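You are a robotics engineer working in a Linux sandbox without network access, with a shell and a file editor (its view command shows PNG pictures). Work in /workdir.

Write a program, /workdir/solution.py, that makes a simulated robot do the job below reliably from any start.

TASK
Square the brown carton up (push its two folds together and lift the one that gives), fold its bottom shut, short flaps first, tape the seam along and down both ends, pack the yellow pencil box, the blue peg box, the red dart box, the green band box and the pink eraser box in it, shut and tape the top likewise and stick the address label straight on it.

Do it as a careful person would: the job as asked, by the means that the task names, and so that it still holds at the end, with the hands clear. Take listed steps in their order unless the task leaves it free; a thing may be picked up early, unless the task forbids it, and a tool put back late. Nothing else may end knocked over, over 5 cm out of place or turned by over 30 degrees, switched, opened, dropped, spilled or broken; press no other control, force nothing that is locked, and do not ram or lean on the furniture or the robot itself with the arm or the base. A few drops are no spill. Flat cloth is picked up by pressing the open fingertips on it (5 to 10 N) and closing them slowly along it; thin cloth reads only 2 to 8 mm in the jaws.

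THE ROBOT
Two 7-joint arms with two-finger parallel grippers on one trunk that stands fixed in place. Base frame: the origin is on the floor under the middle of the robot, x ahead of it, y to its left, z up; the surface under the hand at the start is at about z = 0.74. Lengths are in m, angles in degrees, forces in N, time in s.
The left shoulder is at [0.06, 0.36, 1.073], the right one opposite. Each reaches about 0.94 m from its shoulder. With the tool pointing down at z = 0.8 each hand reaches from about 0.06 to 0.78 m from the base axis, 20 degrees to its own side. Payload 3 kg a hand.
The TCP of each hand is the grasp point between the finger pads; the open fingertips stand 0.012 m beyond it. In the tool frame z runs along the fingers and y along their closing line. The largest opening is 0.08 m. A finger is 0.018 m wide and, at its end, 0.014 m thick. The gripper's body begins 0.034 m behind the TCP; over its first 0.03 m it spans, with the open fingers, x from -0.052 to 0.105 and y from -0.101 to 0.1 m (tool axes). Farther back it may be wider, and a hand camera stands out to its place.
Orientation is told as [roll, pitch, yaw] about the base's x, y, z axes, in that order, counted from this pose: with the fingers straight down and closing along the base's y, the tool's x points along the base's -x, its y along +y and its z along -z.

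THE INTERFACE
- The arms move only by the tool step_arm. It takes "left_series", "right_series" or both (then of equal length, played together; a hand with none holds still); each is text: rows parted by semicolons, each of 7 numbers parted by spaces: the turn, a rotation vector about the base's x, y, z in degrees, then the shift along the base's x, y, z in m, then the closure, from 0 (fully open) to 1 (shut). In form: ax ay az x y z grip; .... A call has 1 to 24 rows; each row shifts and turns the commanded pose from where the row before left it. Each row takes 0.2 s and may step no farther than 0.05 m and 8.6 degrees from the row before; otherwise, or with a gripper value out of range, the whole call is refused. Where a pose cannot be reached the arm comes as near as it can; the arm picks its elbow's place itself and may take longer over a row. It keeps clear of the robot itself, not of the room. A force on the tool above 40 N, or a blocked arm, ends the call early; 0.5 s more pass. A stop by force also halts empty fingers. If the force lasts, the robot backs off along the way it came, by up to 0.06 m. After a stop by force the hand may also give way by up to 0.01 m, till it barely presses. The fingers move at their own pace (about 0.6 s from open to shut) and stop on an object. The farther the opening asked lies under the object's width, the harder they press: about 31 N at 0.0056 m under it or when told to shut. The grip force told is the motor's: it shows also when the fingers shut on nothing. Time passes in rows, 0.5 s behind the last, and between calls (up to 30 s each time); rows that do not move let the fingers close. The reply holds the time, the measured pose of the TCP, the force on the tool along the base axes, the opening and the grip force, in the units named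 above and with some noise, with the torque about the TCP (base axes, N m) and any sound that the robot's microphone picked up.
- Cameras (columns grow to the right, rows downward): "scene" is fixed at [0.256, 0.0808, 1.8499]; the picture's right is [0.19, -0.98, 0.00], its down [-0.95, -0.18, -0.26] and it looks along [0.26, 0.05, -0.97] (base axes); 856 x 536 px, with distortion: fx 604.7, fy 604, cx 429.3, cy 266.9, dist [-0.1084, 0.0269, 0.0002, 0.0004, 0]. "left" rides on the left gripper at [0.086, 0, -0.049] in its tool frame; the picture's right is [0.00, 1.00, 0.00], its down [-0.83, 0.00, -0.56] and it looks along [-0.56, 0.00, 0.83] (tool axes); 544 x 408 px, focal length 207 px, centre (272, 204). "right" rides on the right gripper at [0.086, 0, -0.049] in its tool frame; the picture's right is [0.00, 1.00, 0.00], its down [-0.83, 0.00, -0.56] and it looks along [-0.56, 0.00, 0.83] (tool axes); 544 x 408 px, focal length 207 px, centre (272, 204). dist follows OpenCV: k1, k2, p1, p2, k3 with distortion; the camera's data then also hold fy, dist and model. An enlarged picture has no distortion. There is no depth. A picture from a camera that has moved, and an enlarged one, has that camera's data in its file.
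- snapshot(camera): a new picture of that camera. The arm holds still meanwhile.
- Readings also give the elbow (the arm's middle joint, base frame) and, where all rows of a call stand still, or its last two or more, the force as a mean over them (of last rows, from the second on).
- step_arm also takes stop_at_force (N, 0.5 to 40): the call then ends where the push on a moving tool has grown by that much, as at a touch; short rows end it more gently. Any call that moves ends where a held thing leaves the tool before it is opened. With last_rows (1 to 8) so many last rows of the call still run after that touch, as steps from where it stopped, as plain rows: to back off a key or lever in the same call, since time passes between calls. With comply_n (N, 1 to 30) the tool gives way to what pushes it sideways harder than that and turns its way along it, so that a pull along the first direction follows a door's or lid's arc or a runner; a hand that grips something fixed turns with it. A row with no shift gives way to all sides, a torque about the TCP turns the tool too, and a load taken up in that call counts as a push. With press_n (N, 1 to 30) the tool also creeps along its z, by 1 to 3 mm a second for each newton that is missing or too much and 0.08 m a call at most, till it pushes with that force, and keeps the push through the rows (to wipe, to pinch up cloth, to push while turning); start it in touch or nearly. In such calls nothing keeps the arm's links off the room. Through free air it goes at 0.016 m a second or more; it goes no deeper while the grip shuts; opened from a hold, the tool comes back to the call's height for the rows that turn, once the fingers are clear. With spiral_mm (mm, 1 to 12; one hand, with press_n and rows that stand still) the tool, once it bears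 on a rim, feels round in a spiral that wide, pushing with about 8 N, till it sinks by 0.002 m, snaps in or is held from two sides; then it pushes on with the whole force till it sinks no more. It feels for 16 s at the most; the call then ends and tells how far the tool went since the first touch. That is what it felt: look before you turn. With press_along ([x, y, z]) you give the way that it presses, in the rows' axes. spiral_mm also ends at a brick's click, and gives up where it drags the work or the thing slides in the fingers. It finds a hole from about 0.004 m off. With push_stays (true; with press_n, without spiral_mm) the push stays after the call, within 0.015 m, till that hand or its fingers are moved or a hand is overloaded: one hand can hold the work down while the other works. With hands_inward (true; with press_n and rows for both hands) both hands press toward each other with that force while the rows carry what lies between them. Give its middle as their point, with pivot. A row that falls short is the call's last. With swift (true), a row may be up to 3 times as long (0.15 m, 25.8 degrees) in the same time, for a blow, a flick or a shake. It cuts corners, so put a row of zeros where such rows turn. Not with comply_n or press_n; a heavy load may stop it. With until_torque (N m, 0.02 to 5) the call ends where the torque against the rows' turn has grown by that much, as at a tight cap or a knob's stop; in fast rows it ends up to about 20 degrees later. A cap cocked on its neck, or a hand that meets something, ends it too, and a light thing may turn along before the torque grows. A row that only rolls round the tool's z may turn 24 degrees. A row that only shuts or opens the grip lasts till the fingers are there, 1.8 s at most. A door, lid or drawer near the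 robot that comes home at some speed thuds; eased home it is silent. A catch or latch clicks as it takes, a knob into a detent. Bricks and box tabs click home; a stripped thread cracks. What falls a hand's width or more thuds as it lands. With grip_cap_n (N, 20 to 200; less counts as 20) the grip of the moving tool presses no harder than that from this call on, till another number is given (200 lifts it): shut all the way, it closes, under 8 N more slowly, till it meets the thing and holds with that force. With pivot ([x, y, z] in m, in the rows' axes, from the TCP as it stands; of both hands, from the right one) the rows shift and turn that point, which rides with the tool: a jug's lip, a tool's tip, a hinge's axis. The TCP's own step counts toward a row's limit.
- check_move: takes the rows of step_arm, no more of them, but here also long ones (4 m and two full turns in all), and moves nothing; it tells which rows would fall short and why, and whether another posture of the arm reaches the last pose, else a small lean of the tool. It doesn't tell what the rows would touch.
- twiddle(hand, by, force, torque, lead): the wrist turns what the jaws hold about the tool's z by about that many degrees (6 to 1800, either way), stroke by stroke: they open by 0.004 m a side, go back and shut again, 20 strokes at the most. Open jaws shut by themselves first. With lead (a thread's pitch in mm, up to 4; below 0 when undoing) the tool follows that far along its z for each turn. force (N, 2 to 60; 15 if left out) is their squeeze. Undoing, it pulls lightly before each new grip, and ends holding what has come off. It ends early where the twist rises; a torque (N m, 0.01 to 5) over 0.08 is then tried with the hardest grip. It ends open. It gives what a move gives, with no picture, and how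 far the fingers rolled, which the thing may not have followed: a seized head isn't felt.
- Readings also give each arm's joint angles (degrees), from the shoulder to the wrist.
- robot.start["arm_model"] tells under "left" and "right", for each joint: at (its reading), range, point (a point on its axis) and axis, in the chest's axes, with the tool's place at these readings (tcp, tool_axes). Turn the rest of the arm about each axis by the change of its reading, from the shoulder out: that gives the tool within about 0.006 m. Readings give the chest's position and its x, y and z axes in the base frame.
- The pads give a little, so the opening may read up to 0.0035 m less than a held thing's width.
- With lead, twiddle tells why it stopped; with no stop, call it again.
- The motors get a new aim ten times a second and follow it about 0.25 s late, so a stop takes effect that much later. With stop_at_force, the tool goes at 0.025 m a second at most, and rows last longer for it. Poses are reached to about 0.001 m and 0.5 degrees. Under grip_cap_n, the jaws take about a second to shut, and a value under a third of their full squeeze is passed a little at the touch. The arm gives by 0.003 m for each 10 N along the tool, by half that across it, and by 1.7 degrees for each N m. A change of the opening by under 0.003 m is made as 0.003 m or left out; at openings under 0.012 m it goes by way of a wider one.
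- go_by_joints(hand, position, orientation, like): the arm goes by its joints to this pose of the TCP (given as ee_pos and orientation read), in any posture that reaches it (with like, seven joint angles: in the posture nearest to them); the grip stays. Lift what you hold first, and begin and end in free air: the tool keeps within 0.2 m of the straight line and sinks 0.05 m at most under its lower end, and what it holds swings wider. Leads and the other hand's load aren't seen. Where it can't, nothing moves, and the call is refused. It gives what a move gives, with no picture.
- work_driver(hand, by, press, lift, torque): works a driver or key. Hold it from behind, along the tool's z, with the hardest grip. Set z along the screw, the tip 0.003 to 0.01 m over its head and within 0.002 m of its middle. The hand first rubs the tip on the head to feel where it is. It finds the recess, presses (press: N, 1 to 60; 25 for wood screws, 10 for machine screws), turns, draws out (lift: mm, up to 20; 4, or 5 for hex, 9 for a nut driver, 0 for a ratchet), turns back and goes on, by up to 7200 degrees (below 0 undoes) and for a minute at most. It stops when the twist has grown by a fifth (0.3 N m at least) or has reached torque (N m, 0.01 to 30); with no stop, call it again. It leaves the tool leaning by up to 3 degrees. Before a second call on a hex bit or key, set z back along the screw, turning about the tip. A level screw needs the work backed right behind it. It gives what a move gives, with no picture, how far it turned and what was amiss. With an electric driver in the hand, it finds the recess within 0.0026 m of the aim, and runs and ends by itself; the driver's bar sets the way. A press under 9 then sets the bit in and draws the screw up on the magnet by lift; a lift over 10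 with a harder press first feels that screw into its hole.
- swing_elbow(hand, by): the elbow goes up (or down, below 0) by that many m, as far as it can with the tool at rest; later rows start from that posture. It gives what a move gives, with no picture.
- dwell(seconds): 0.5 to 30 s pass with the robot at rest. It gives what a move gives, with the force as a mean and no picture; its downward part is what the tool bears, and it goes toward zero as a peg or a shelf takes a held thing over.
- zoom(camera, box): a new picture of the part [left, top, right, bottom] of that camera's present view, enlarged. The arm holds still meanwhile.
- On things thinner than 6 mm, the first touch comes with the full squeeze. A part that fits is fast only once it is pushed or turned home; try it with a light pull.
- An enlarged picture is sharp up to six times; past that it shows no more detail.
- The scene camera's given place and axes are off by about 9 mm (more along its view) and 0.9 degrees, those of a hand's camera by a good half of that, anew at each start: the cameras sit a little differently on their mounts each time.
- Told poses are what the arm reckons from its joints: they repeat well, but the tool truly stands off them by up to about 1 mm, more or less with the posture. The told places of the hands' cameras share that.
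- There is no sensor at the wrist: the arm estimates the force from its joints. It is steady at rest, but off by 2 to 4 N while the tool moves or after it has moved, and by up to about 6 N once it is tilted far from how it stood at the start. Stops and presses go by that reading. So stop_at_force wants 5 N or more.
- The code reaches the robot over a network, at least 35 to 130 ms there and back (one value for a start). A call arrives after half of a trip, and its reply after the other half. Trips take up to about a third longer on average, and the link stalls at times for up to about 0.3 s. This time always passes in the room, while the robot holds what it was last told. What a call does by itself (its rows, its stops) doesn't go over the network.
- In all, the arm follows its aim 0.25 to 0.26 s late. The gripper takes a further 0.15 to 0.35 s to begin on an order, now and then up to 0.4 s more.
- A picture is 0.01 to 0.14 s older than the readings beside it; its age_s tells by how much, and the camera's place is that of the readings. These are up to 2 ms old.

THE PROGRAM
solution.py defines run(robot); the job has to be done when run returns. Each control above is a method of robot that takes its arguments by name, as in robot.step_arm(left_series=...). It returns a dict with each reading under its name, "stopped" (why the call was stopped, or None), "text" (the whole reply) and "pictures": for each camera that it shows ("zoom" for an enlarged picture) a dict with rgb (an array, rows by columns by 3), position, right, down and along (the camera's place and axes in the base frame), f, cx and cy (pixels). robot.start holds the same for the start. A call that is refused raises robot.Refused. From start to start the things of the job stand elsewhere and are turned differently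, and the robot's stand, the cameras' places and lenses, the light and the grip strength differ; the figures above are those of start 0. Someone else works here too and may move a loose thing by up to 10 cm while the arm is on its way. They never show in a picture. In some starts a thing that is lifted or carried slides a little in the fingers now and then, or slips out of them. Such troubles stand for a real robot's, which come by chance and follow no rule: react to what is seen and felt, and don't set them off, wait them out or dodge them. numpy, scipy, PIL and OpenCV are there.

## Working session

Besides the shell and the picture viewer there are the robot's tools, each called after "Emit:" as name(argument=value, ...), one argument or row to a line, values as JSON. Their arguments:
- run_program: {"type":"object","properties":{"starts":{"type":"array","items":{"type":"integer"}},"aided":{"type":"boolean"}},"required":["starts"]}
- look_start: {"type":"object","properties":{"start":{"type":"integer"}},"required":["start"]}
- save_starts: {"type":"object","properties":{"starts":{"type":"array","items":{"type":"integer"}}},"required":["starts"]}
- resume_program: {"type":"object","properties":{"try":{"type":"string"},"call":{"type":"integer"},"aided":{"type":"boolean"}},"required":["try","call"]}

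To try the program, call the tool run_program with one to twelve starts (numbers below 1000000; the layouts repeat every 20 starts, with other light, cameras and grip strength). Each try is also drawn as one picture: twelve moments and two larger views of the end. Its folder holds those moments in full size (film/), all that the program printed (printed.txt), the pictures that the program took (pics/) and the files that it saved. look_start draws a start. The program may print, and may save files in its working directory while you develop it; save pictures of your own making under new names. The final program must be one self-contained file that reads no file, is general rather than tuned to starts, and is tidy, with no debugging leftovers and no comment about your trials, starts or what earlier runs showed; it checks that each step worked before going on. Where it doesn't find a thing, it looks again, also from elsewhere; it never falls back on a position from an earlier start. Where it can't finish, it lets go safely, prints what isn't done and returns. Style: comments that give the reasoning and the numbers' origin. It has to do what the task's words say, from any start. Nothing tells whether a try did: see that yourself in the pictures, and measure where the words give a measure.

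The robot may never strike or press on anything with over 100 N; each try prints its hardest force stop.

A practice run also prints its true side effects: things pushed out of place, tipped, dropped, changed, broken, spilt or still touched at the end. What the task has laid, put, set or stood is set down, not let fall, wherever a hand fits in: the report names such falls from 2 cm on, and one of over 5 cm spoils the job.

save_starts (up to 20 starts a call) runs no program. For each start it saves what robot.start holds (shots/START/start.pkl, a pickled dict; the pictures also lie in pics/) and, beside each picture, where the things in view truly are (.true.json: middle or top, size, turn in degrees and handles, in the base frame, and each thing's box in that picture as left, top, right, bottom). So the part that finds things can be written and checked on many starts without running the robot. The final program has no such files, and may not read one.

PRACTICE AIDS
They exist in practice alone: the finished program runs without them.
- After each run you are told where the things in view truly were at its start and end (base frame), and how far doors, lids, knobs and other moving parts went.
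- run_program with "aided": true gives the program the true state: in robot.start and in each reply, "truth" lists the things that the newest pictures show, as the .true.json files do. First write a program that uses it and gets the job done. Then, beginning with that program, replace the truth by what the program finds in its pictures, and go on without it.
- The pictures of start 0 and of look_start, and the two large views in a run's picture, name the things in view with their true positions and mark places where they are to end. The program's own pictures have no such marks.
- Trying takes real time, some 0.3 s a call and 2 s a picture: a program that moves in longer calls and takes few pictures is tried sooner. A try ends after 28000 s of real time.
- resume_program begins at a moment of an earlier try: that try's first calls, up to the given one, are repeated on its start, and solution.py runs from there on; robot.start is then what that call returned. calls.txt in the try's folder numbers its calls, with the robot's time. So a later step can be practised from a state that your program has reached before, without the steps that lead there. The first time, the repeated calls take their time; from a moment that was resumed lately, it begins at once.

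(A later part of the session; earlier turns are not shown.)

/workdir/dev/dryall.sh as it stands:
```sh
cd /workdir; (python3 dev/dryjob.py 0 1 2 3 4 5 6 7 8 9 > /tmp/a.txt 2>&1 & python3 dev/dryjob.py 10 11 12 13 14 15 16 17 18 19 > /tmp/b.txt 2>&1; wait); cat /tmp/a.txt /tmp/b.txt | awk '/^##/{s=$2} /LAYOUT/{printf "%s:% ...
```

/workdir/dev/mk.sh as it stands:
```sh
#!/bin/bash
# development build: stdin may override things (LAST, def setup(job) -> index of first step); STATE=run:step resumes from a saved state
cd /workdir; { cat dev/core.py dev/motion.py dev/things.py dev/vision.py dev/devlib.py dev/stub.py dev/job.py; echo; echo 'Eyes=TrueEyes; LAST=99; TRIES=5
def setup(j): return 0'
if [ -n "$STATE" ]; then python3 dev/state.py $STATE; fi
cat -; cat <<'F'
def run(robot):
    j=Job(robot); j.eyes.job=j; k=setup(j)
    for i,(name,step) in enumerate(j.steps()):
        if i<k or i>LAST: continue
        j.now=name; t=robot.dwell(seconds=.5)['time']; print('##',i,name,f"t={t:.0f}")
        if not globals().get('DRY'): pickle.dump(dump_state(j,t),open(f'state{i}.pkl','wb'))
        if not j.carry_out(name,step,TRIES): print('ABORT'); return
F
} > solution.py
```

```bash
cd /workdir; sed -n 260,560p dev/job.py
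```

```text
        self.reach(arm, arc)
        self.keep(Carton(*(foot - e * 0.06)[:2], carton.yaw, 18, LYING), carton)
        self.line(arm, arc[1:], step=0.008)
        self.see_carton(arm)

    def stand_up(self, y=WORK_Y):
        """Pinch the right flap of the carton's open end, and stand it at the place of work with that end on top."""
        if self.carton.stance == LYING and self.carton.skew > 26:
            self.prop_up()
        arm, carton = self.left, self.carton
        goal = carton.but(x=self.work_x, y=y, yaw=carton.skew / 2 - 3, stance=STANDING)
        if carton.is_near(goal, 0.025, 12):
            return
        # Lying on a long wall, it has a short flap on the right, which is to become the far one.
        on_long_wall, u = carton.stance == FLAT, carton.u
        middle, _, inward, length, crease = carton.wall(0 if on_long_wall else 2)
        down, axes = (-carton.m, goal.axes * vec(-1, -1, 1)) if on_long_wall else (carton.s, goal.axes)
        # The fingers slant down by 35 degrees, so that the wrist can make the whole quarter turn.
        R = tool_axes(down * sin(35) - u * cos(35), -down * cos(35) - u * sin(35))
        pinch = (middle - inward * CARD / 2 + u * (crease + FLAP - 0.008) - down * (length / 2 - 0.055), R)
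        lift = 0 if carton.stance == STANDING else 0.008
        way = [move(pinch) for move in tumble((carton.centre, carton.axes, carton.corners()), (goal.centre, axes), lift, 16)]
        self.reach(arm, [raised(pinch, u * 0.06 + Z * 0.06), raised(pinch, u * 0.04)] + way[::3])
        self.line(arm, [(*raised(pinch, u * 0.04), closure(0.036)), pinch], step=0.02)
        self.jaws(arm, 0)
        self.show("pinch", arm)  # DEV
        if arm.width < 0.001:
            raise Failed("the fingers have missed the flap")
        self.keep(goal, carton)
        self.line(arm, way[1:], step=0.03)
        self.show("stood", arm)  # DEV
        self.jaws(arm, 0.03)
        self.shift(arm, Z * 0.06)
        if not self.see_carton(arm).is_near(goal, 0.025, 12):
            raise Failed("the carton does not stand where it should")

    # -------- folding

    def fold_short_flap(self, side):
        """Lead a short flap in by its edge, to 115 degrees: it springs back to about 55."""
        arm, carton = self.left, self.carton
        start, inward, R = carton.flaps[0, side], carton.wall(side)[2], tool_axes(-Z, -carton.n)

        def at(a):
            if a <= 90:
                return flap_edge(carton, side, -0.015, a) - inward * 0.004 - R @ TIP, R, SHUT
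            # Past level the tip's rear edge bears on the flap's face.
            return flap_edge(carton, side, -0.015, a, FLAP - 0.018) + inward * 0.014 - R @ TIP, R, SHUT

        self.reach(arm, [raised(at(start), 0.04), at(start), at(115)])
        self.keep(carton.folded(side, 55))
        self.line(arm, raised(at(start), 0.012))
        self.line(arm, [at(start)] + [at(a) for a in (8, 16, 28, 40, 52, 65, 78, 90, 100, 108, 115) if a > start + 4], step=0.012)
        self.show("short", arm)  # DEV
        # Back along the arc: lifted straight, the tip would drag the carton.
        self.line(arm, [at(a) for a in (100, 90, 75, 60, 45)] + [raised(at(45), 0.045)], step=0.02)

    def fold_right_flap(self):
        """The long flaps jam on short ones that stand up, so the left hand holds those down meanwhile."""
        left, right, carton = self.left, self.right, self.carton
        n = carton.n
        hold = (carton.centre - n * 0.033 + Z * (SHORT_CREASE + 0.0135), leaning(-n, 5, -n), closure(0.07))
        R = leaning(n, 38, n)

        def at(a):
            if a <= 90 - 38:
                return flap_edge(carton, 2, -0.07, a) - R @ TIP, R, SHUT
            return flap_edge(carton, 2, -0.07, a, FLAP - 0.009 - 0.0012 * cos(a) / sin(a)) - R @ TIP_EDGE, R, SHUT

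        self.reach(left, [raised(hold, 0.08), hold, raised(hold, 0.1), raised(hold, Z * 0.12 - n * 0.08)])
        self.line(left, raised(hold, 0.05))
        self.line(left, hold, step=0.01)
        self.show("held", left)  # DEV
        self.jaws(right, 0)
        self.reach(right, [raised(at(0), Z * 0.04 + n * 0.03), at(0), at(36)])
        self.keep(carton.folded(2, 45).folded([0, 1], 85), carton.folded(2, 45))
        self.line(right, raised(at(0), 0.012))
        self.line(right, [at(a) for a in (0, 8, 16, 26, 36)], step=0.01)
        self.show("36")  # DEV
        self.line(left, [raised(hold, 0.1), raised(hold, Z * 0.12 - n * 0.08)])
        self.line(right, [at(a) for a in (48, 60, 75, 90)], step=0.012)
        self.show("90", right)  # DEV
        self.wait(2)  # the crease sets a little while it is held
        self.line(right, [at(a) for a in (75, 60, 48, 38)] + [raised(at(38), Z * 0.04 + n * 0.02)], step=0.02)
        self.shift(right, n * 0.15 + Z * 0.08)

    def fold_left_flap(self):
        arm, carton = self.left, self.carton
        R = leaning(carton.s, 12, carton.s)

        def at(a):
            return flap_edge(carton, 3, 0.08, a) - carton.n * 0.004 - R @ TIP_EDGE, R, SHUT

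        self.reach(arm, [raised(at(0), 0.05), at(0), at(90)])
        self.keep(carton.folded(3, 45))
        self.line(arm, raised(at(0), 0.012))
        self.line(arm, [at(a) for a in (0, 8, 16, 28, 40, 52, 65, 78, 90)], step=0.012)
        self.show("90", arm)  # DEV
        self.wait(2)
        self.line(arm, [at(a) for a in (75, 60, 48, 38)] + [raised(at(38), 0.02)], step=0.02)
        self.shift(arm, Z * 0.05)

    def fold_shut(self):
        """Short flaps first. Each must stay at least so far in that the next can be folded over it."""
        for side, least, fold in ((1, 45, lambda: self.fold_short_flap(1)), (0, 45, lambda: self.fold_short_flap(0)),
                                  (2, 30, self.fold_right_flap), (3, 30, self.fold_left_flap)):
            if self.carton.flaps[0, side] < least:
                fold()
                if self.see_carton(self.left).flaps[0, side] < least:
                    raise Failed("a flap does not stay folded")

    def hold_shut(self):
        """Press both long flaps down at the near end; the left hand stays there."""
        arm, carton = self.left, self.carton
        R = leaning(carton.s, 12, carton.s)
        hold = carton.top + carton.s * 0.08 - R @ TIP_EDGE
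        # A fingertip on the face of each flap, so that their sideways pushes cancel.
        self.reach(arm, [(hold + Z * 0.1, R), (hold, R), (hold + Z * 0.06 - carton.n * 0.08, R)])
        self.line(arm, [(hold + Z * 0.1, R, closure(0.064)), (hold + Z * 0.06, R)])
        self.line(arm, (hold - Z * 0.005, R), step=0.006)
        self.show("shut", arm)  # DEV

    # -------- taping

    def off_feeder(self, pose):
        """How far the hand's body keeps from the label feeder, seen from above."""
        middle, ahead = self.feeder
        body = pose[0] + grid((-0.022, 0.022), np.linspace(-0.102, 0.102, 21), (-0.034,)) @ pose[1].T - middle
        outside = np.abs(body @ np.c_[ahead, np.cross(Z, ahead)]) - FEEDER_WIDTH / 2
        return outside.max(1).min()

    def holding(self, roller, axes):
        """The right hand's pose that puts the gun's roller there; the axes have x toward its tail, y toward its roll."""
        R = axes @ self.gun_in_hand[1].T
        return roller - R @ self.gun_in_hand[0], R

    def tipped(self, roller, axes):
        """The hand's poses while the lying gun is tipped up about its nose, and then lifted.

        Held level, its weight (4 N, 0.065 m from the fingers) swings it round in a grip of under
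        23 N. So it is tipped till its lever is short enough for the grip that this hand has.
        """
        nose = roller + axes @ vec(-0.012, 0, GUN_MIDDLE - TABLE)
        turns = [rot(axes[:, 1], a) for a in np.linspace(0, np.degrees(np.arccos(np.clip(self.strength / 25, 0.7, 1))), 5)]
        poses = [self.holding(nose + Q @ (roller - nose), Q @ axes) for Q in turns]
        return poses + [raised(poses[-1], 0.15)]

    def find_gun(self):
        """Find the gun. One that has fallen and stands on its roll is first tipped back toward its plate."""
        arm = self.right
        for _ in range(4):
            grip, ahead, out = self.search(arm, "tape gun", self.eyes.gun, 0.45, 0.27)
            if out[2] > cos(52):  # tilted any farther, the hand would meet the table
                return grip, ahead, out
            hub, facing = grip + GUN_RED[1].mean(0) @ (ahead, np.cross(out, ahead), out), unit(out * vec(1, 1, 0))
            # The push rises as the tipping gun does; a level one would only slide it.
            R = leaning(facing, 28, np.cross(Z, facing) * np.sign(facing[1]))
            push = [(hub + facing * along + Z * up - R @ TIP, R, SHUT)
                    for along, up in ((0.04, 0.1), (0.035, 0.012), (-0.055, 0.055), (-0.045, 0.13))]
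            self.reach(arm, push)
            self.jaws(arm, 0)
            self.line(arm, push[1:], step=0.008)
            self.show("tipped", arm)  # DEV
            self.seen["tape gun"] = grip - facing * 0.05
        raise Failed("the tape gun does not lie down")

    def take_gun(self):
        arm = self.right
        self.gun_in_hand = GUN_IN_HAND
        for _ in range(4):
            grip, ahead, out = self.find_gun()
            aside = np.cross(out, ahead)
            lying = (grip - ahead * GUN_GRIP[0] - aside * GUN_GRIP[1], tool_axes(-out, -ahead))
            pose = self.holding(*lying)
            self.reach(arm, [raised(pose, out * 0.08)] + self.tipped(*lying))
            self.line(arm, [(*arm.pose, closure(0.056)), raised(pose, out * 0.04)], step=0.02)
            handle = grip + out * GUN_HANDLE / 2 + np.outer(np.linspace(-0.08, 0.01, 20), ahead)
            if self.eyes.share(self.eyes.look(arm), handle, GUN_TINT) < 0.85:  # it has been moved meanwhile
                print("!! gun moved")  # DEV
                self.shift(arm, Z * 0.06)
                continue
            shift = next((d for d in np.arange(0, 0.04, 0.005) if self.off_feeder(raised(pose, aside * d)) > 0.006), 0.04)
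            if not shift or out[2] < 1:
                break
            # The hand's body would land on the label feeder: draw the gun aside by the top of its handle.
            print("   gun shift", shift)  # DEV
            self.line(arm, raised(pose, 0.02), step=0.01)
            self.jaws(arm, 0)
            self.shift(arm, aside * shift, step=0.01)
            self.jaws(arm, 0.056)
            self.shift(arm, Z * 0.06)
            self.seen["tape gun"] = grip + aside * shift
        else:
            raise Failed("the hand finds no room at the tape gun")
        self.line(arm, pose, step=0.008)
        self.jaws(arm, 0)
        self.show(f"gun {arm.squeeze}", arm)  # DEV
        self.handle_at_grasp = self.eyes.handle(self.eyes.look(arm))
        if abs(arm.width - GUN_HANDLE) > 0.004 or self.handle_at_grasp is None:
            raise Failed("the fingers have missed the tape gun's handle")
        self.gun_home, self.strength = self.gun_home or lying, arm.squeeze
        arm.carry("tape gun", [(*(GUN_IN_HAND[0] + GUN_IN_HAND[1] @ vec(-a, b, 0)), r) for a, b, r in GUN_BALLS])
        self.line(arm, self.tipped(*lying)[1:], step=0.015, turn=4)

    def sight_gun(self):
        """See how the gun has moved in the fingers since they shut on it; tell whether it can be used so."""
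        handle = self.eyes.handle(self.eyes.look(self.right))
        if handle is None:
            return False
        moved = np.nan_to_num(handle - self.handle_at_grasp)
        print("   in hand", f3(moved * (1e3, 1e3, 1)))  # DEV
        along, across, turn = moved * (np.abs(moved) > (0.005, 0.002, 1.3))  # less is the picture's own error
        roller, axes = GUN_IN_HAND
        self.gun_in_hand = (axes @ vec(along, 0, across) + rot(Y, turn) @ roller, rot(Y, turn) @ axes)
        return math.hypot(along, across) < 0.015 and abs(turn) < 8

    def put_back(self, arm):
        """Lay the gun or a box back where it lay when it was lifted."""
        is_gun = arm.thing == "tape gun"
        way = self.tipped(*self.gun_home)[::-1] if is_gun else [raised(self.box_home, 0.12), self.box_home]
        self.reach(arm, way + [raised(way[-1], 0.09)])
        self.line(arm, way[1:], step=0.015, turn=4)
        self.show("laid", arm)  # DEV
        self.seen[arm.thing], self.gun_home = arm.pose[0], None
        arm.carry()
        self.jaws(arm, arm.width + 0.034)
        self.shift(arm, Z * 0.09)

    def tape(self):
        """Roll one strip up the far end, along the seam and down the near end, and cut it there."""
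        left, right = self.left, self.right
        if self.gun_home:  # it has slipped: if it leans on something now, it is first laid back in its place
            self.park(left)
            if self.find_gun()[2][2] < 1:
                self.take_gun()
                self.put_back(right)
        self.hold_shut()
        ajar = self.carton.folded([2, 3], 45)
        self.keep(ajar.folded([0, 1, 2, 3], 90), ajar)
        carton = self.see_carton(right, unit(ajar.n - 0.6 * ajar.s), 45)
        self.keep(carton, carton.but(flaps=ajar.flaps))
        if carton.flaps[0].min() < 80 or self.eyes.gapes(self.carton_view, carton):
            raise Failed("a flap has slipped past the finger that holds it down")
        top, s, n = carton.top, carton.s, carton.n
        longer = 0.0  # by so much the gun is felt to stand farther out of the fingers than it is seen to

        def gun(slope, along, up):
            """The roller's axis along and up from the top's middle; slope 90 is upright, 0 level, handle to the robot."""
            tail = s * cos(slope) + Z * sin(slope)
            return self.holding(top + s * along + Z * up - n * 0.001 + tail * longer, tool_axes(-n, tail))

        def roll(*states, step=0.008):
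            """Tell whether tape was heard to come off the roll, as it does about every 0.03 m."""
            self.sounds.clear()
            self.line(right, [gun(*state) for state in states], step=step, turn=5)
            self.wait()
            heard = list(self.sounds); self.show(f3(np.array(states[-1]) * (1, 1e3, 1e3)) + f' M {right.moment @ n:.2f}', right); self.sounds = heard  # DEV
            return "rip" in self.sounds

        # The legs end just above half the wall's height, where those of the two strips would meet.
        leg = -0.039
        self.take_gun()
        self.reach(right, [gun(86, -0.126, 0.1), gun(86, -0.126, leg), gun(100, -0.1035, 0.013), gun(100, 0, 0.013)])
        if not self.sight_gun():
            raise Failed("the tape gun has shifted in the fingers")
        for wanted in (5.5, 7):
            roll((86, -0.126, leg), step=0.03)
            free_force, free_moment = right.force, right.moment
            # The tape takes hold from about 4 N on. Over the gun's length the moment tells that more
            # surely than the force does; gun, wrist and carton give by 0.002 m for each newton.
            for along in np.arange(-0.108, -0.095, 0.003):
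                if roll((86, along, leg), step=0.004) or (right.moment - free_moment) @ n > -GUN_GRIP[0] * wanted:
                    break
            # That moment pries weak jaws apart, and they bear 4 N only while they are pried on.
            deeper = min(along + np.interp(self.strength, (23, 29), (0.011, 0.002)), -0.09)
            if roll((86, along + 0.002, leg), (86, deeper, -0.004), step=0.006):
                break
            roll((86, -0.126, -0.004))
        else:
            raise Failed("the tape does not take hold on the far end")
        # Round each edge without bearing on it, or the roller would hang there.
        roll((88, -0.113, 0.004), (96, -0.11, 0.015), (100, -0.1035, 0.018), (100, -0.088, 0.018), (100, -0.088, 0.013))
        for _ in range(4):  # upright, the gun gives by only 0.0003 m for each newton
            push = ((right.force - free_force) @ Z + (right.measured[0] - right.pose[0]) @ Z / 0.0003) / 2
            if 5 < push < 11:
                break
            longer += np.clip(0.0003 * (push - 8), -0.002, 0.003)
            roll((100, -0.088, 0.013))
        if not roll((100, 0, 0.013)):
            raise Failed("the gun lays no tape on the seam")
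        # Half a strip keeps the flaps down, so the left hand can change to the taped half.
        R = tool_axes(0.31 * s + 0.42 * n - 0.85 * Z, -s - n)
        hold = (top - s * 0.07 - n * 0.025 - Z * 0.005 - lowest_tip(R), R)
        ahead = right.follow(right.joints, [right.pose, gun(55, 0.06, 0.012), gun(22, 0.112, leg), gun(50, 0.116, leg)])
        self.line(left, [raised(left.pose, Z * 0.03 + s * 0.02), (*raised(left.pose, Z * 0.06 + s * 0.02 - n * 0.08), SHUT)])
        self.reach(left, [raised(hold, Z * 0.06 - n * 0.13), raised(hold, 0.035), hold], ahead[6::3])
        roll((72, 0.03, 0.013), (55, 0.06, 0.012))
        self.line(left, raised(hold, 0.035))
        self.line(left, hold, step=0.01)
        self.sight_gun()
        roll((40, 0.08, 0.012), (25, 0.1, 0.013))
```

```bash
cd /workdir; sed -n 560,830p dev/job.py
```

```text
        roll((40, 0.08, 0.012), (25, 0.1, 0.013))
        roll((22, 0.111, 0.011), (22, 0.118, 0.003), (22, 0.118, -0.012))
        roll((22, 0.112, -0.014), step=0.004)
        end = leg + 0.003  # the gun sags a little when it is held level
        roll((22, 0.112, end))
        # Tipped forward by 46 degrees or more, the gun meets the wall with its blade first.
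        roll((22, 0.118, end), (48, 0.117, end))
        for slope, along in ((48, 0.115), (50, 0.114), (52, 0.113), (54, 0.112), (56, 0.111)):
            if "snap" in self.sounds:
                break
            roll((slope, along, end))
        roll((50, 0.14, end), (60, 0.14, 0.07), step=0.02)
        self.line(left, [raised(hold, 0.04), raised(hold, Z * 0.07 - n * 0.14)])
        self.line(right, raised(gun(80, 0.1, 0.1), n * 0.1))
        self.put_back(right)
        self.check_tape()

    def check_tape(self):
        """The flaps must stay down, and the strip must show all along the seam and on both ends."""
        arm = self.left
        carton = self.see_carton(arm)
        top, s, n = carton.top, carton.s, carton.n
        seam = top + np.outer(np.linspace(-0.092, 0.092, 12), s)
        covered = self.eyes.taped(self.carton_view, seam, n)
        for end, name, turns in ((s, "near", (-45, -60, -27)), (-s, "far", (50, 60, 40))):
            leg = top + end * (LONG / 2 + CARD) - np.outer((0.012, 0.02, 0.028), Z)
            for turn in turns:
                with suppress(NoWay):
                    view = self.view(arm, top + end * 0.09, rot(Z, turn) @ end, 45, 0.2, 0.3)
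                    covered |= self.eyes.taped(view, seam, n)  # where it glares from one side, it shows from another
                    if self.eyes.taped(view, leg, n).all():
                        break
            else:
                raise Failed(f"no tape shows on the {name} end")
        if carton.flaps[0].min() < 80 or not covered.all():
            raise Failed("the tape does not cover the whole seam")

    # -------- turning over and packing

    def lay_down(self):
        """Both hands tip the carton onto its far wall, which brings its open end toward the robot."""
        carton = self.carton
        if carton.stance == LYING:
            return
        s, n = carton.s, carton.n
        goal = Carton(self.work_x + 0.04, WORK_Y - 0.01, 0, 0, LYING, carton.flaps[::-1])
        moves = tumble((carton.centre, carton.axes, carton.corners()),
                       (goal.centre, goal.axes * vec(-1, 1, -1)), 0.02, 13)

        def grasp(arm, push):
            # Fingertips hold on a wall only when they point at it nearly level.
            R = rot(n, 32) @ tool_axes(-arm.sign * n * cos(8) - Z * sin(8), Z)
            # So high up and so near the end that rises, the hand's body passes over the gun and the boxes.
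            side = carton.centre + s * 0.055 + Z * 0.018 + arm.sign * n * (SHORT / 2 + CARD - push)
            return side - R @ TIP_EDGE, R, 0.3

        for arm in self.arms:
            self.reach(arm, [raised(grasp(arm, -0.04), 0.1)] + [move(grasp(arm, 0)) for move in moves[::4]]
                       + [raised(moves[-1](grasp(arm, -0.04)), 0.1)])
        self.keep(goal, carton)
        self.rows({arm: grasp(arm, -0.025) for arm in self.arms})
        self.rows({arm: grasp(arm, 0.007) for arm in self.arms}, step=0.008)
        self.show("press")  # DEV
        self.rows({arm: [move(grasp(arm, 0.007)) for move in moves[1:]] for arm in self.arms}, step=0.02)
        self.show("turned")  # DEV
        self.rows({arm: moves[-1](grasp(arm, -0.025)) for arm in self.arms}, step=0.01)
        self.rows({arm: raised(moves[-1](grasp(arm, -0.04)), 0.1) for arm in self.arms})
        self.park(self.right)
        if self.see_carton(self.left).stance != LYING:
            raise Failed("the carton has not tipped over")
        # Farther out, the hand that folds the top's far flap would come near the leaflet.
        self.work_x = float(np.clip(self.leaflet - 0.22, 0.44, self.work_x))

    def reach_box(self, middle, along, size):
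        """Go over a box for the plainest grasp that keeps off wall and carton: (pose, width, twist, shift).

        Beside them the hand must be twisted against the box, or take it near its end; at full
        stretch it must lean.
        """
        options = []
        for quarter in range(4):
            way, width = rot(Z, 90 * quarter) @ along, size[1 - quarter % 2]
            for twist, shift, lean in grid((0, 12, -12, 24, -24, 36, -36), (0, 0.02, -0.02), (0, 20)):
                if width / cos(twist) + 0.018 * abs(sin(twist) / cos(twist)) < 0.068 and abs(shift) < size[0] / 3.5:
                    camera = rot(Z, twist) @ way
                    R = leaning(-camera if camera[0] > 0 else camera, lean, camera)
                    # The fingertips stay over the tray's rim, or they would drag the tray as they shut.
                    z = max(middle[2] + size[2] / 2 - 0.006, TRAY_RIM + 0.0015 - lowest_tip(R)[2])
                    cost = abs(twist) / 30 + abs(shift) * 15 + lean / 40 + 0.3 * (quarter % 2) + 0.1 * camera @ (X - Y)
                    options.append((cost, (vec(*middle[:2], z) + way * shift, R), width, twist, shift))
        for _, pose, *rest in sorted(options, key=lambda option: option[0]):
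            hand, radii = pose[0] + LINK_BALLS[-1][:, :3] @ pose[1].T, LINK_BALLS[-1][:, 3]
            off_carton = np.linalg.norm(np.clip(hand, *self.blocks["carton"]) - hand, axis=1)
            way = [raised(pose, 0.08), pose, raised(pose, 0.2)]
            if (np.minimum(self.wall - hand[:, 1], off_carton) - radii).min() > 0.006 and \
                    self.choose(self.left, way)[1].max(initial=0) > 0.2:
                with suppress(NoWay):
                    self.reach(self.left, way)
                    return pose, *rest
        if middle[1] - self.carton.y < 0.2:  # a box that has slipped may lie close by the carton
            self.see_carton(self.left)
            self.stand_up(WORK_Y - 0.11)
        raise Failed("the box lies where the hand cannot take it")

    def take_box(self, name):
        """Grip a box; tell by how much the grip is off its middle."""
        arm = self.left
        self.line(arm, (*arm.pose, OPEN))
        found = self.search(arm, name, lambda view: self.eyes.box(view, name), 0.25, 0.22, 70)
        for _ in range(3):  # a last look from just above it tells whether it has been moved meanwhile
            middle, along, size = found
            pose, width, twist, shift = self.reach_box(middle, along, size)
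            print("  ", twist, shift, f3(pose[1][:, 2], 2))  # DEV
            self.line(arm, (*raised(pose, 0.04), closure(width + 0.026 + abs(twist) / 2000)))
            found = self.eyes.box(self.eyes.look(arm), name)
            if found is None:
                raise Failed(f"the {name} has been moved")
            if np.linalg.norm(found[0] - middle) < 0.008 and abs(wrap(bearing(found[1]) - bearing(along), 180)) < 12:
                break
            self.shift(arm, Z * 0.05)
        else:
            raise Failed(f"the pictures of the {name} do not agree")
        self.line(arm, pose, step=0.01)
        self.jaws(arm, 0)
        self.show(name, arm)  # DEV
        if arm.width < width - 0.006:
            raise Failed(f"the fingers have missed the {name}")
        arm.carry(name, [(x - shift, 0, 0.01, 0.028) for x in (-0.03, 0, 0.03)])
        self.box_home = pose
        self.shift(arm, Z * 0.2, step=0.03)
        return shift

    def pack(self, name):
        if not self.eyes.inside(self.carton_view, self.carton, name):
            self.put_in(name)
        self.stand_up()

    def put_in(self, name):
        """The hand is wider than the carton, so each box is let go as deep in it as the fingers go."""
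        arm, carton = self.left, self.carton
        shift = self.take_box(name)
        # The hand stands upright, with its body 0.004 m over the flaps, however it leant to take the box.
        drop = (carton.centre + carton.s * BOXES[name][2] - carton.n * shift + Z * (RIM - 0.03), tool_axes(-Z, -carton.n))
        self.reach(arm, [raised(drop, 0.09), drop])
        self.eyes.look(arm)  # DEV
        self.line(arm, drop, step=0.015)
        arm.carry()
        self.jaws(arm, arm.width + 0.008)
        self.show("let go", arm)  # DEV
        self.shift(arm, Z * 0.08)
        self.seen[name], carton = carton.centre, self.see_carton(arm)
        if not self.eyes.inside(self.carton_view, carton, name):
            raise Failed(f"the {name} is not in the carton")

    # -------- the label

    def take_label(self):
        """Pinch the label's free end, and peel it up off its feeder."""
        arm = self.right
        self.park(self.left)
        self.line(arm, (*arm.pose, closure(0.04)))
        middle, ahead = self.search(arm, "address label", self.eyes.label, 0.25, 0.22)
        # The fingers slant down by 40 degrees or more, else the hand would meet the table. Close to the
        # shoulder they must slant more, and come from the side.
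        for pitch, side in ((40, 15), (46, 25), (52, 35)):
            R = tool_axes(ahead * cos(pitch) - Z * sin(pitch), np.cross(Z, ahead)) @ rot(Y, side)
            pinch = (middle - ahead * (LABEL_LENGTH / 2 - 0.014) + Z * 0.001 - R @ TIP, R)
            peeled = raised(pinch, Z * 0.14 + ahead * 0.028)
            way = [raised(pinch, -R @ Z * 0.04), pinch, peeled]
            if self.choose(arm, way)[1].max(initial=0) > 0.45:
                break
        print("  ", pitch, side)  # DEV
        self.reach(arm, way)
        self.line(arm, pinch, step=0.012)
        self.jaws(arm, 0)
        self.show("label", arm)  # DEV
        self.line(arm, peeled, step=0.01)
        self.eyes.look(arm)  # DEV
        arm.carry("address label", [(0, 0, z, 0.04) for z in (0.04, 0.08)])
        self.label_axes = rot(Z, -bearing(ahead)) @ R

    def label(self):
        """Lay the label along the seam from its far end on; the left hand pins that end, then dabs it down."""
        left, right, carton = self.left, self.right, self.carton
        if not right.thing:
            self.take_label()
        s, n, R = carton.s, carton.n, rot(Z, carton.yaw) @ self.label_axes
        place = carton.top + n * 0.026  # on the right flap, where the leaflet shows it
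        far = place - s * LABEL_LENGTH / 2
        arc = [(far + 0.098 * (s * cos(a) + Z * sin(a)) - R @ TIP, R) for a in (50, 42, 34, 26, 18, 12, 8.5)]
        away = [raised(arc[-1], Z * 0.005 + s * 0.024), raised(arc[-1], Z * 0.03 + s * 0.04 + n * 0.04),
                raised(arc[-1], Z * 0.12 + n * 0.16)]
        self.reach(right, [raised(arc[0], 0.05)] + arc + away)
        right.carry()
        self.line(right, arc, step=0.012)
        Q = leaning(-s, 28, -s - n)

        def dab(along, across, up):
            return place + s * along + n * across + Z * up - lowest_tip(Q), Q, SHUT

        self.jaws(left, 0)
        self.reach(left, [dab(-0.048, -0.02, 0.06), dab(-0.048, -0.02, 0)])
        self.line(left, dab(-0.048, -0.02, 0.01))
        self.line(left, dab(-0.048, -0.02, -0.003), step=0.005)
        self.show("pinned")  # DEV
        self.line(right, (*raised(right.pose, 0.005), closure(0.012)))
        self.wait()
        self.line(right, away[0], step=0.003)
        self.line(right, away[1:])
        self.line(left, dab(-0.048, -0.02, 0.012), step=0.01)
        for along in (-0.015, 0.015, 0.044):
            self.line(left, [dab(along, 0, 0.016), dab(along, 0, -0.003), dab(along, 0, -0.003), dab(along, 0, 0.014)], step=0.008)
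        self.shift(left, Z * 0.08)
        carton = self.see_carton(left)
        slant = self.eyes.label_slant(self.carton_view, carton)
        print("   label slant", slant)  # DEV
        if slant is None or abs(slant) > 8:
            raise Failed("the label does not lie straight on the carton")

    # -------- the whole

    def let_go(self):
        """Draw the hands back from whatever they touch, and lay down the gun or a box.

        The left one comes last: if tape still joins the gun to the carton, it holds the carton meanwhile.
        """
        for arm in (self.right, self.left):
            with suppress(Failed):
                if not arm.thing:
                    self.jaws(arm, arm.width + 0.016)
                if arm.thing or arm.pose[0][2] < 1:
                    self.shift(arm, Z * 0.1 - arm.pose[1] @ Z * 0.03, step=0.02)
                if arm.thing not in (None, "address label"):
                    self.put_back(arm)
        for arm in self.arms:
            with suppress(Failed):
                self.park(arm)

    def carry_out(self, name, step, tries=7):
        """After a mishap the hands draw back, the carton is looked at anew, and the step begins again."""
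        for attempt in range(tries):
            try:
                if attempt and self.carton:
                    self.see_carton(self.left)
                step()
                return True
            except (Failed, self.robot.Refused) as failure:
                print(f"Could not {name}: {failure}")
                self.show(); self.q(); self.look(A(.48, 0, .85), .9)  # DEV
                self.let_go()
        return False

    def steps(self):
        return [("look round", self.survey),
                ("square the carton", self.square),
                ("stand it bottom up", self.stand_up),
                ("fold the bottom shut", self.fold_shut),
                ("tape the bottom", self.tape),
                ("lay the carton down", self.lay_down),
                ("stand it top up", self.stand_up),
                *[("pack the " + name, lambda name=name: self.pack(name)) for name in BOXES],
                ("fold the top shut", self.fold_shut),
                ("tape the top", self.tape),
                ("stick the label on", self.label),
                ("take the hands clear", lambda: [self.park(arm) for arm in self.arms])]
```

```bash
cd /workdir; cat dev/stub.py | head -60; cat dev/lg.sh; dev/mk.sh </dev/null; bash dev/dryall.sh 2>&1 | tail -15; dev/mk.sh </dev/null
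```

```text
# ---- truth-based eyes (development only)
import pickle
WALLS=[([0.42, 0.548], 0.69), ([0.511, 0.321], 0.548), ([0.821, 0.501], 0.698), ([0.618, 0.349], 0.645), ([0.47, 0.457], 0.65), ([0.495, 0.38], 0.545), ([0.559, 0.437], 0.555), ([0.485, 0.352], 0.605), ([0.41, 0.441], 0.547), ([0.563, 0.292], 0.55), ([0.606, 0.3], 0.592), ([0.645, 0.355], 0.548), ([0.53, 0.258], 0.54), ([0.638, 0.315], 0.548), ([0.45, 0.35], 0.55), ([0.495, 0.463], 0.592), ([0.582, 0.435], 0.586), ([0.476, 0.444], 0.54), ([0.343, 0.403], 0.52), ([0.64, 0.357], 0.64)]
class Tap:
    """keeps the last picture reply"""
    def __init__(s,robot): s.robot=robot
    def snapshot(s,**k): s.last=s.robot.snapshot(**k); return s.last
    def zoom(s,**k): s.last=s.robot.zoom(**k); return s.last
RealEyes=Eyes
def true_flat(T):
    P=[];A=[]
    for k,o in (('brown carton',.07),('back wall',-.07),('left wall',.1),('right wall',-.1)):
        if k in T: P.append((np.array(T[k]['centre'][:2]),o))
    for k,t in T.items():
        if k.endswith('wall'): a=np.array(t['axis'][:2]); A.append(a*np.sign(a[0]))
        if k.endswith('flap'): a=np.array(t['axis'][:2]); a=a*np.sign(a[1]); A.append(vec(a[1],-a[0]))
    if not A or not P: return None
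    a=unit(np.mean(A,0)); e=vec(-a[1],a[0]); c=np.mean([p-e*o for p,o in P],0)
    return Carton(*c,np.degrees(np.arctan2(a[1],a[0])),88,FLAT)
def true_gun(T):
    if 'red tape gun' not in T: return None
    t=T['red tape gun']; u=heading(t['yaw']); w=np.cross(Z,u); p=np.array(t['centre'])+u*(.138+GUN_GRIP[0])+w*(-.052+GUN_GRIP[1]); p[2]=GUN_MIDDLE; return p,u
def true_box(T,name): t=T.get(name); return t and (np.array(t['centre']),heading(t['yaw']),t['size'])
def true_label(T): t=T.get('address label'); return t and (np.array(t['centre']),heading(wrap(t['yaw']+90,180)))
def true_tray(T): t=T['grey stock tray']; return np.array(t['centre'])+grid((-.5,.5),(-.5,.5),(0,))*vec(*t['size'])@rot(Z,t['yaw']).T
def true_bounds(K):
    l=K.get('carton leaflet',dict(centre=[.75],yaw=-90)); foot=l['centre'][0]-.0965-abs(.2*sin(l['yaw']+90))*.5
    return min(WALLS,key=lambda a:np.linalg.norm(np.array(a[0])-K['yellow pencil box']['centre'][:2]))[1],foot
def told(name,o,t):
    print('   ',name,'None' if o is None else f3(o[0],3)+f' {bearing(o[1]):.0f}','' if t is None else 'true '+f3(t[0],3) if o is None else 'err '+f3((o[0]-t[0])*1e3)+f' {wrap(bearing(o[1])-bearing(t[1]),180):.1f}')
def told_carton(o,T,guess):
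    try: t=true_flat(T) if o.skew>80 else true_carton(T,o or guess)
    except Exception as e: t=None
    if o is None: print('   carton None',guess.stance,'' if t is None else f'true ({t.x:.3f},{t.y:.3f}) {t.yaw:.1f} {t.skew:.1f} '+f3(t.flaps[0],0)); return t
    print(f'   {o.stance} ({o.x:.3f},{o.y:.3f}) d({(o.x-guess.x)*1e3:.0f},{(o.y-guess.y)*1e3:.0f}) yaw {o.yaw:.1f} skew {o.skew:.1f}',f3(o.flaps[0],0),f'q{getattr(o,"quality",0):.2f}',
          '' if t is None else f'err ({(o.x-t.x)*1e3:.1f},{(o.y-t.y)*1e3:.1f}) {o.yaw-t.yaw:.1f} {o.skew-t.skew:.1f} '+(f3(o.flaps[0]-t.flaps[0],0) if np.abs(o.flaps[0]-t.flaps[0]).max()>4.5 else '')); return t
class TrueEyes(RealEyes):
    """the real finders; saves views and logs their errors against the truth"""
    def __init__(s,robot):
        super().__init__(Tap(robot)); s.n=0; s.quiet=False; s.known={t['name'].replace('brown carton ',''):t for t in robot.start.get('truth',[])}
    def look(s,arm,point=None,size=None):
        v=super().look(arm,point,size); r=s.robot.last; pic=r['pictures'].get('zoom') or r['pictures'][arm.name]; v.T={t['name'].replace('brown carton ',''):t for t in r.get('truth',[])}; s.known.update(v.T)
        s.n+=1; v.rec=dict(pic=pic,arm=arm.name,pose=arm.measured,truth=v.T,step=getattr(s.job,'now',''),joints={a.name:a.joints for a in s.job.arms},widths={a.name:a.width for a in s.job.arms},poses={a.name:a.measured for a in s.job.arms},cams={k:dict(vars(c)) for k,c in s.cameras.items()},carton=s.job.carton and vars(s.job.carton),caller=sys._getframe(2).f_code.co_name); v.n=s.n; s.save(v); return v
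    def save(s,v,**k): v.rec.update(k); pickle.dump(v.rec,open(f'view{v.n:03d}.pkl','wb'))
    def handle(s,v): o=super().handle(v); s.save(v,kind='handle',answer=o); return o
    def calibrate(s,views):
        o=super().calibrate(views); told_carton(o,views[0].T,o); print('   mounts',*[f3(c.mount*1e3) for c in s.cameras.values()])
        for v in views: s.save(v,cams={k:dict(vars(c)) for k,c in s.cameras.items()})
        return o
    def bounds(s,views):
        o=super().bounds(views); K=s.known
        try: t=true_bounds(K); print(f'   wall {o[0]:.3f} ({t[0]:.3f}) leaflet {o[1]:.3f} ({t[1]:.3f}) tray {o[2][:,1].min():.3f} ({true_tray(K)[:,1].min():.3f})')
        except (KeyError,ValueError): print('   bounds',o[:2])
        return o
    def gun(s,v): o=super().gun(v); s.save(v,kind='gun',answer=o); told(f'gun{v.n}'+(f' tilt {np.degrees(np.arccos(o[2][2])):.0f}' if o and o[2][2]<1 else ''),o,true_gun(v.T)); return o
    def gapes(s,v,c): o=super().gapes(v,c); print(f'   dark {s.dark:.2f}'); return o
    def box(s,v,name): o=super().box(v,name); s.save(v,kind=name,answer=o); told(name.split()[0]+str(v.n),o,true_box(v.T,name)); return o
    def label(s,v,*a): o=super().label(v,*a); s.save(v,kind='label',answer=o); told(f'label{v.n}',o,true_label(v.T)); return o
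#!/bin/bash
# lg.sh RUN_startK 'from pattern' N : N lines of the log from the first match on
grep -v '!way' /workdir/runs/$1/log.txt | awk -v p="$2" 'f||$0~p{f=1;print}' | head -n ${3:-30} | cut -c1-${4:-165}
2:4/571 3:5/580 4:4/580 5:5/604 
14:   !audit left lim/wall/free/own/other (3.04,3.29,3.03,8.53,-0.03) (0.466,0.029,0.869) (33,25,1,113,15,66,-109)
6:5/581 7:5/579 8:5/573 9:5/579 10:8/603 
14:   !audit left lim/wall/free/own/other (2.76,3.08,3.03,8.30,-0.03) (0.436,0.029,0.869) (36,22,0,119,17,64,-109)
11:7/595 
14:   !audit left lim/wall/free/own/other (2.98,2.70,3.03,8.49,-0.03) (0.460,0.029,0.869) (34,25,1,114,15,66,-109)
12:7/588 
14:   !audit left lim/wall/free/own/other (2.92,3.04,3.03,8.44,-0.03) (0.453,0.029,0.869) (34,24,1,116,16,65,-109)
13:6/570 
14:   !audit left lim/wall/free/own/other (3.04,3.09,3.03,8.53,-0.03) (0.466,0.029,0.869) (33,25,1,113,15,66,-109)
14:4/583 15:5/572 
14:   !audit left lim/wall/free/own/other (3.04,4.53,3.03,8.53,-0.03) (0.466,0.029,0.869) (33,25,1,113,15,66,-109)
16:4/574 17:6/592 18:6/577 
14:   !audit left lim/wall/free/own/other (3.04,6.69,3.03,8.53,-0.03) (0.466,0.029,0.869) (33,25,1,113,15,66,-109)
19:6/580 
```

```bash
cd /workdir; dev/lg.sh 099_start108 '## 7' 40 200; sed -n 1,53p dev/devlib.py | cut -c1-220
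```

```text
## 7 pack the yellow pencil box t=390
    yellow30 (0.408,0.442,0.753) -176 err (-1.5,0.8,-1.0) 0.2
  !plan left reach_box (0.36,0.51,2.28,1.65,4.75) (0.9,0.9,0.3,0.9,1.0) (-78,-80,101,165,111,61,-39) -> (-74,-80,83,167,92,65,-35)
   24.0 0.0 (0.30,0.16,-0.94)
    yellow31 (0.410,0.443,0.753) -175 err (0.5,1.7,-1.0) 0.8
[yellow pencil box] |L (408,442,767) e(0.0,-0.0,-0.5) F(-2.2,3.4,1.7) w44.4
Could not pack the yellow pencil box: the left arm finds no clear way to [0.51 0.05 0.96]
[] |L (408,442,968) e(-0.5,0.1,0.0) F(-2.4,1.7,2.6) w44.4 |R (450,-420,1080) e(0.2,0.2,0.2) F(0.5,-0.7,1.7) w56.0
   q (10,-8,-14,143,158,-28,-137) (-11,-27,2,145,1,62,17)
    {} [[0.474, 0.121, 0.787], -3.0, 90]
  !audit left lim/wall/free/own/other (-0.79,0.53,3.04,3.33,11.44) (0.399,0.437,1.096) (13,-19,-15,133,162,-49,-144)
[laid] |L (409,442,768) e(0.5,-0.0,-0.2) F(-3.0,3.1,2.5) w44.4
   standing (0.468,0.049) d(0,-1) yaw -2.7 skew 0.1 (2,0,1,1) q0.75 err (-2.0,-0.5) 0.2 0.2 
    yellow33 (0.412,0.445,0.753) 27 err (-1.3,1.7,-1.0) 0.2
  !plan left reach_box (0.56,0.37,3.04,2.27,6.65) (0.7,0.1,0.0,0.7,1.0) (91,36,-88,161,67,40,-31) -> (76,33,-72,158,74,33,-36)
   0.0 0.02 (0.00,0.00,-1.00)
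    yellow34 (0.412,0.444,0.753) 27 err (-0.7,1.3,-1.0) -0.2
[yellow pencil box] |L (394,435,765) e(0.0,-0.3,-0.3) F(0.0,2.5,1.2) w44.2
[let go] |L (515,67,873) e(0.3,0.3,-0.0) F(-0.9,0.7,2.2) w52.2 thud
   standing (0.468,0.049) d(-0,-1) yaw -3.0 skew -0.1 (2,0,1,0) q0.74 err (-2.0,-1.0) -0.0 0.1 
## 8 pack the blue peg box t=454
    blue37 (0.412,0.356,0.759) 4 err (-1.5,0.4,-1.0) -0.0
   0.0 0.0 (0.00,0.00,-1.00)
    blue38 (0.412,0.357,0.759) 4 err (-0.6,1.1,-1.0) 0.5
[blue peg box] |L (412,356,768) e(0.3,-0.6,-0.5) F(0.7,0.7,1.1) w42.8
[let go] |L (466,49,873) e(0.6,-0.1,0.3) F(0.6,1.0,3.2) w50.8 thud
   standing (0.469,0.048) d(0,-0) yaw -3.2 skew -0.1 (1,0,1,0) q0.73 err (-1.6,-1.2) -0.3 0.0 
## 9 pack the red dart box t=481
    red41 (0.421,0.272,0.754) -176 err (-2.2,0.3,-1.0) 0.1
   0.0 0.0 (0.00,0.00,-1.00)
    red42 (0.422,0.272,0.754) 4 err (-1.1,0.2,-1.0) 0.2
[red dart box] |L (421,272,765) e(0.4,-0.2,-0.2) F(-1.0,2.2,2.0) w32.4
[let go] |L (422,51,872) e(0.5,-0.0,-0.5) F(0.6,0.6,1.0) w40.4 thud
   standing (0.469,0.048) d(-0,-0) yaw -3.0 skew -0.2 (1,1,1,1) q0.72 err (-1.8,-1.0) -0.1 -0.1 
## 10 pack the green band box t=510
    green45 (0.520,0.415,0.760) 4 err (-1.5,-0.4,-1.0) 0.1
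   0.0 0.0 (0.00,0.00,-1.00)
    green46 (0.519,0.415,0.760) 4 err (-1.6,-0.0,-1.0) 0.1
[green band box] |L (520,414,771) e(0.1,-0.4,-0.4) F(-0.9,1.0,1.3) w44.4
[let go] |L (512,46,873) e(-0.0,0.1,0.2) F(-0.6,2.6,-0.3) w52.4


# ---- development aids (left out of the final file)
np.set_printoptions(precision=4, suppress=True, linewidth=200)
A=vec; T0=TABLE
import builtins
LOG=[]
def print(*a,**k):
    if not LOG: LOG.append(open('log.txt','w') if not globals().get('DRY') else None)
    if LOG[0]: builtins.print(*a,**k,file=LOG[0]); LOG[0].flush()
    if not LOG[0] or str(a[0]).startswith(('ABORT','Not done','!!','Could not')): builtins.print(*a,**k)
def f3(v,n=1): return '('+','.join(f'{x:.{n}f}' for x in v)+')'
def _audit(s,lines):
    for arm,line in lines.items():
        path=arm.follow(arm.joints,[arm.pose]+line); r=s.room(arm,path,False).min(1)
        if len(lines)>1: r=r[:4]
        if 'square' in s.now: r[2]=1
        if r.min()<.0 and getattr(s,'warned',0)<6: s.warned=getattr(s,'warned',0)+1; print('  !audit',arm.name,'lim/wall/free/own/other',f3(r,2),f3(line[-1][0],3),f3(path[-1],0))
Mover.audit=_audit
def _pn(s,arm,o,c,poses,against):
    if len(c)==0: print('  !plan',arm.name,'no IK',f3(poses[0][0],3))
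    elif c.max()<.4:
        k=c.argmax(); P=arm.follow(o[k],poses); r=s.room(arm,P,False,against); print('  !plan',arm.name,sys._getframe(2).f_code.co_name,f3(r.min(1),2),f3(r.argmin(1)/max(1,len(P)-1),1),f3(o[k],0),'->',f3(P[r.min(0).argmi
import sys
Mover.plan_note=_pn
Mover.way_note=lambda s,arm,q: np.abs(q-arm.joints).max()>4 and print('  !way',arm.name,f3(q,0),f3(arm.joints,0))
def _show(s,tag='',*arms):
    print(f'[{tag}]'+''.join(f" |{a.name[0].upper()} {f3(a.measured[0]*1000,0)} e{f3((a.measured[0]-a.pose[0])*1000)} F{f3(a.force)} w{a.width*1000:.1f}" for a in arms or s.arms),*s.sounds); s.sounds.clear()
Mover.show=_show
def _look(s,p,w=0.5,c='scene'):
    if c=='scene':
        if not hasattr(s,'cam'): s.cam=s.robot.start.get('pictures',{}).get('scene') or s.robot.snapshot(camera='scene')['pictures']['scene']
        k=s.cam
    else:
        P,R=getattr(s,c).measured; k=dict(position=P+R@A(.086,0,-.049),right=R@Y,down=R@A(-.827,0,-.562),along=R@A(-.562,0,.827),f=206.9,cx=272,cy=204)
    d=np.asarray(p)-k['position']; z=d@k['along']; u=k['cx']+k['f']*(d@k['right'])/z; v=k['cy']+k['f']*(d@k['down'])/z; a=k['f']*w/2/z
    W,H=(856,536) if c=='scene' else (544,408); a=min(a,W/2); b=a*H/W
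    u=min(max(u,a),W-a); v=min(max(v,b),H-b)
    r=s.robot.zoom(camera=c,box=[int(max(0,u-a)),int(max(0,v-b)),int(min(W,u+a)),int(min(H,v+b))])
    s.truth={t['name'].replace('brown carton ',''):t for t in r.get('truth',[])}
    T=s.truth; print('   ',{k.replace(' flap','').replace('bottom','b').replace('top','t'):v['now'] for k,v in T.items() if 'now' in v and(abs(v['now'])>2.5 and abs(v['now']-90)>1.5)}, [T['brown carton'][k] for k in('cen
    return r['pictures']['zoom']
Mover.look=_look
Mover.q=lambda s: print('   q',f3(s.left.joints,0),f3(s.right.joints,0))
def dump_state(j,t):
    d={k:v for k,v in vars(j).items() if k not in('robot','eyes','left','right','arms','carton','cam','truth','others','carton_view','trails')}
    return dict(t=t,job=d,carton=j.carton and vars(j.carton),arms=[(a.pose,a.grip,a.load) for a in j.arms],cams={k:dict(vars(c)) for k,c in j.eyes.cameras.items()},n=j.eyes.n,known=j.eyes.known)
def load_state(j,s):
    vars(j).update(s['job']); j.eyes.n,j.eyes.known=s['n'],s['known']
    for k,c in s['cams'].items(): vars(j.eyes.cameras[k]).update(c)
    if s['carton']: j.carton=Carton(**{k:s['carton'][k] for k in("x", "y", "yaw", "skew", "stance", "flaps")})
    for a,v in zip(j.arms,s['arms']): a.pose,a.grip,a.load=v
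    if s['carton']: j.see_carton(j.left)
```

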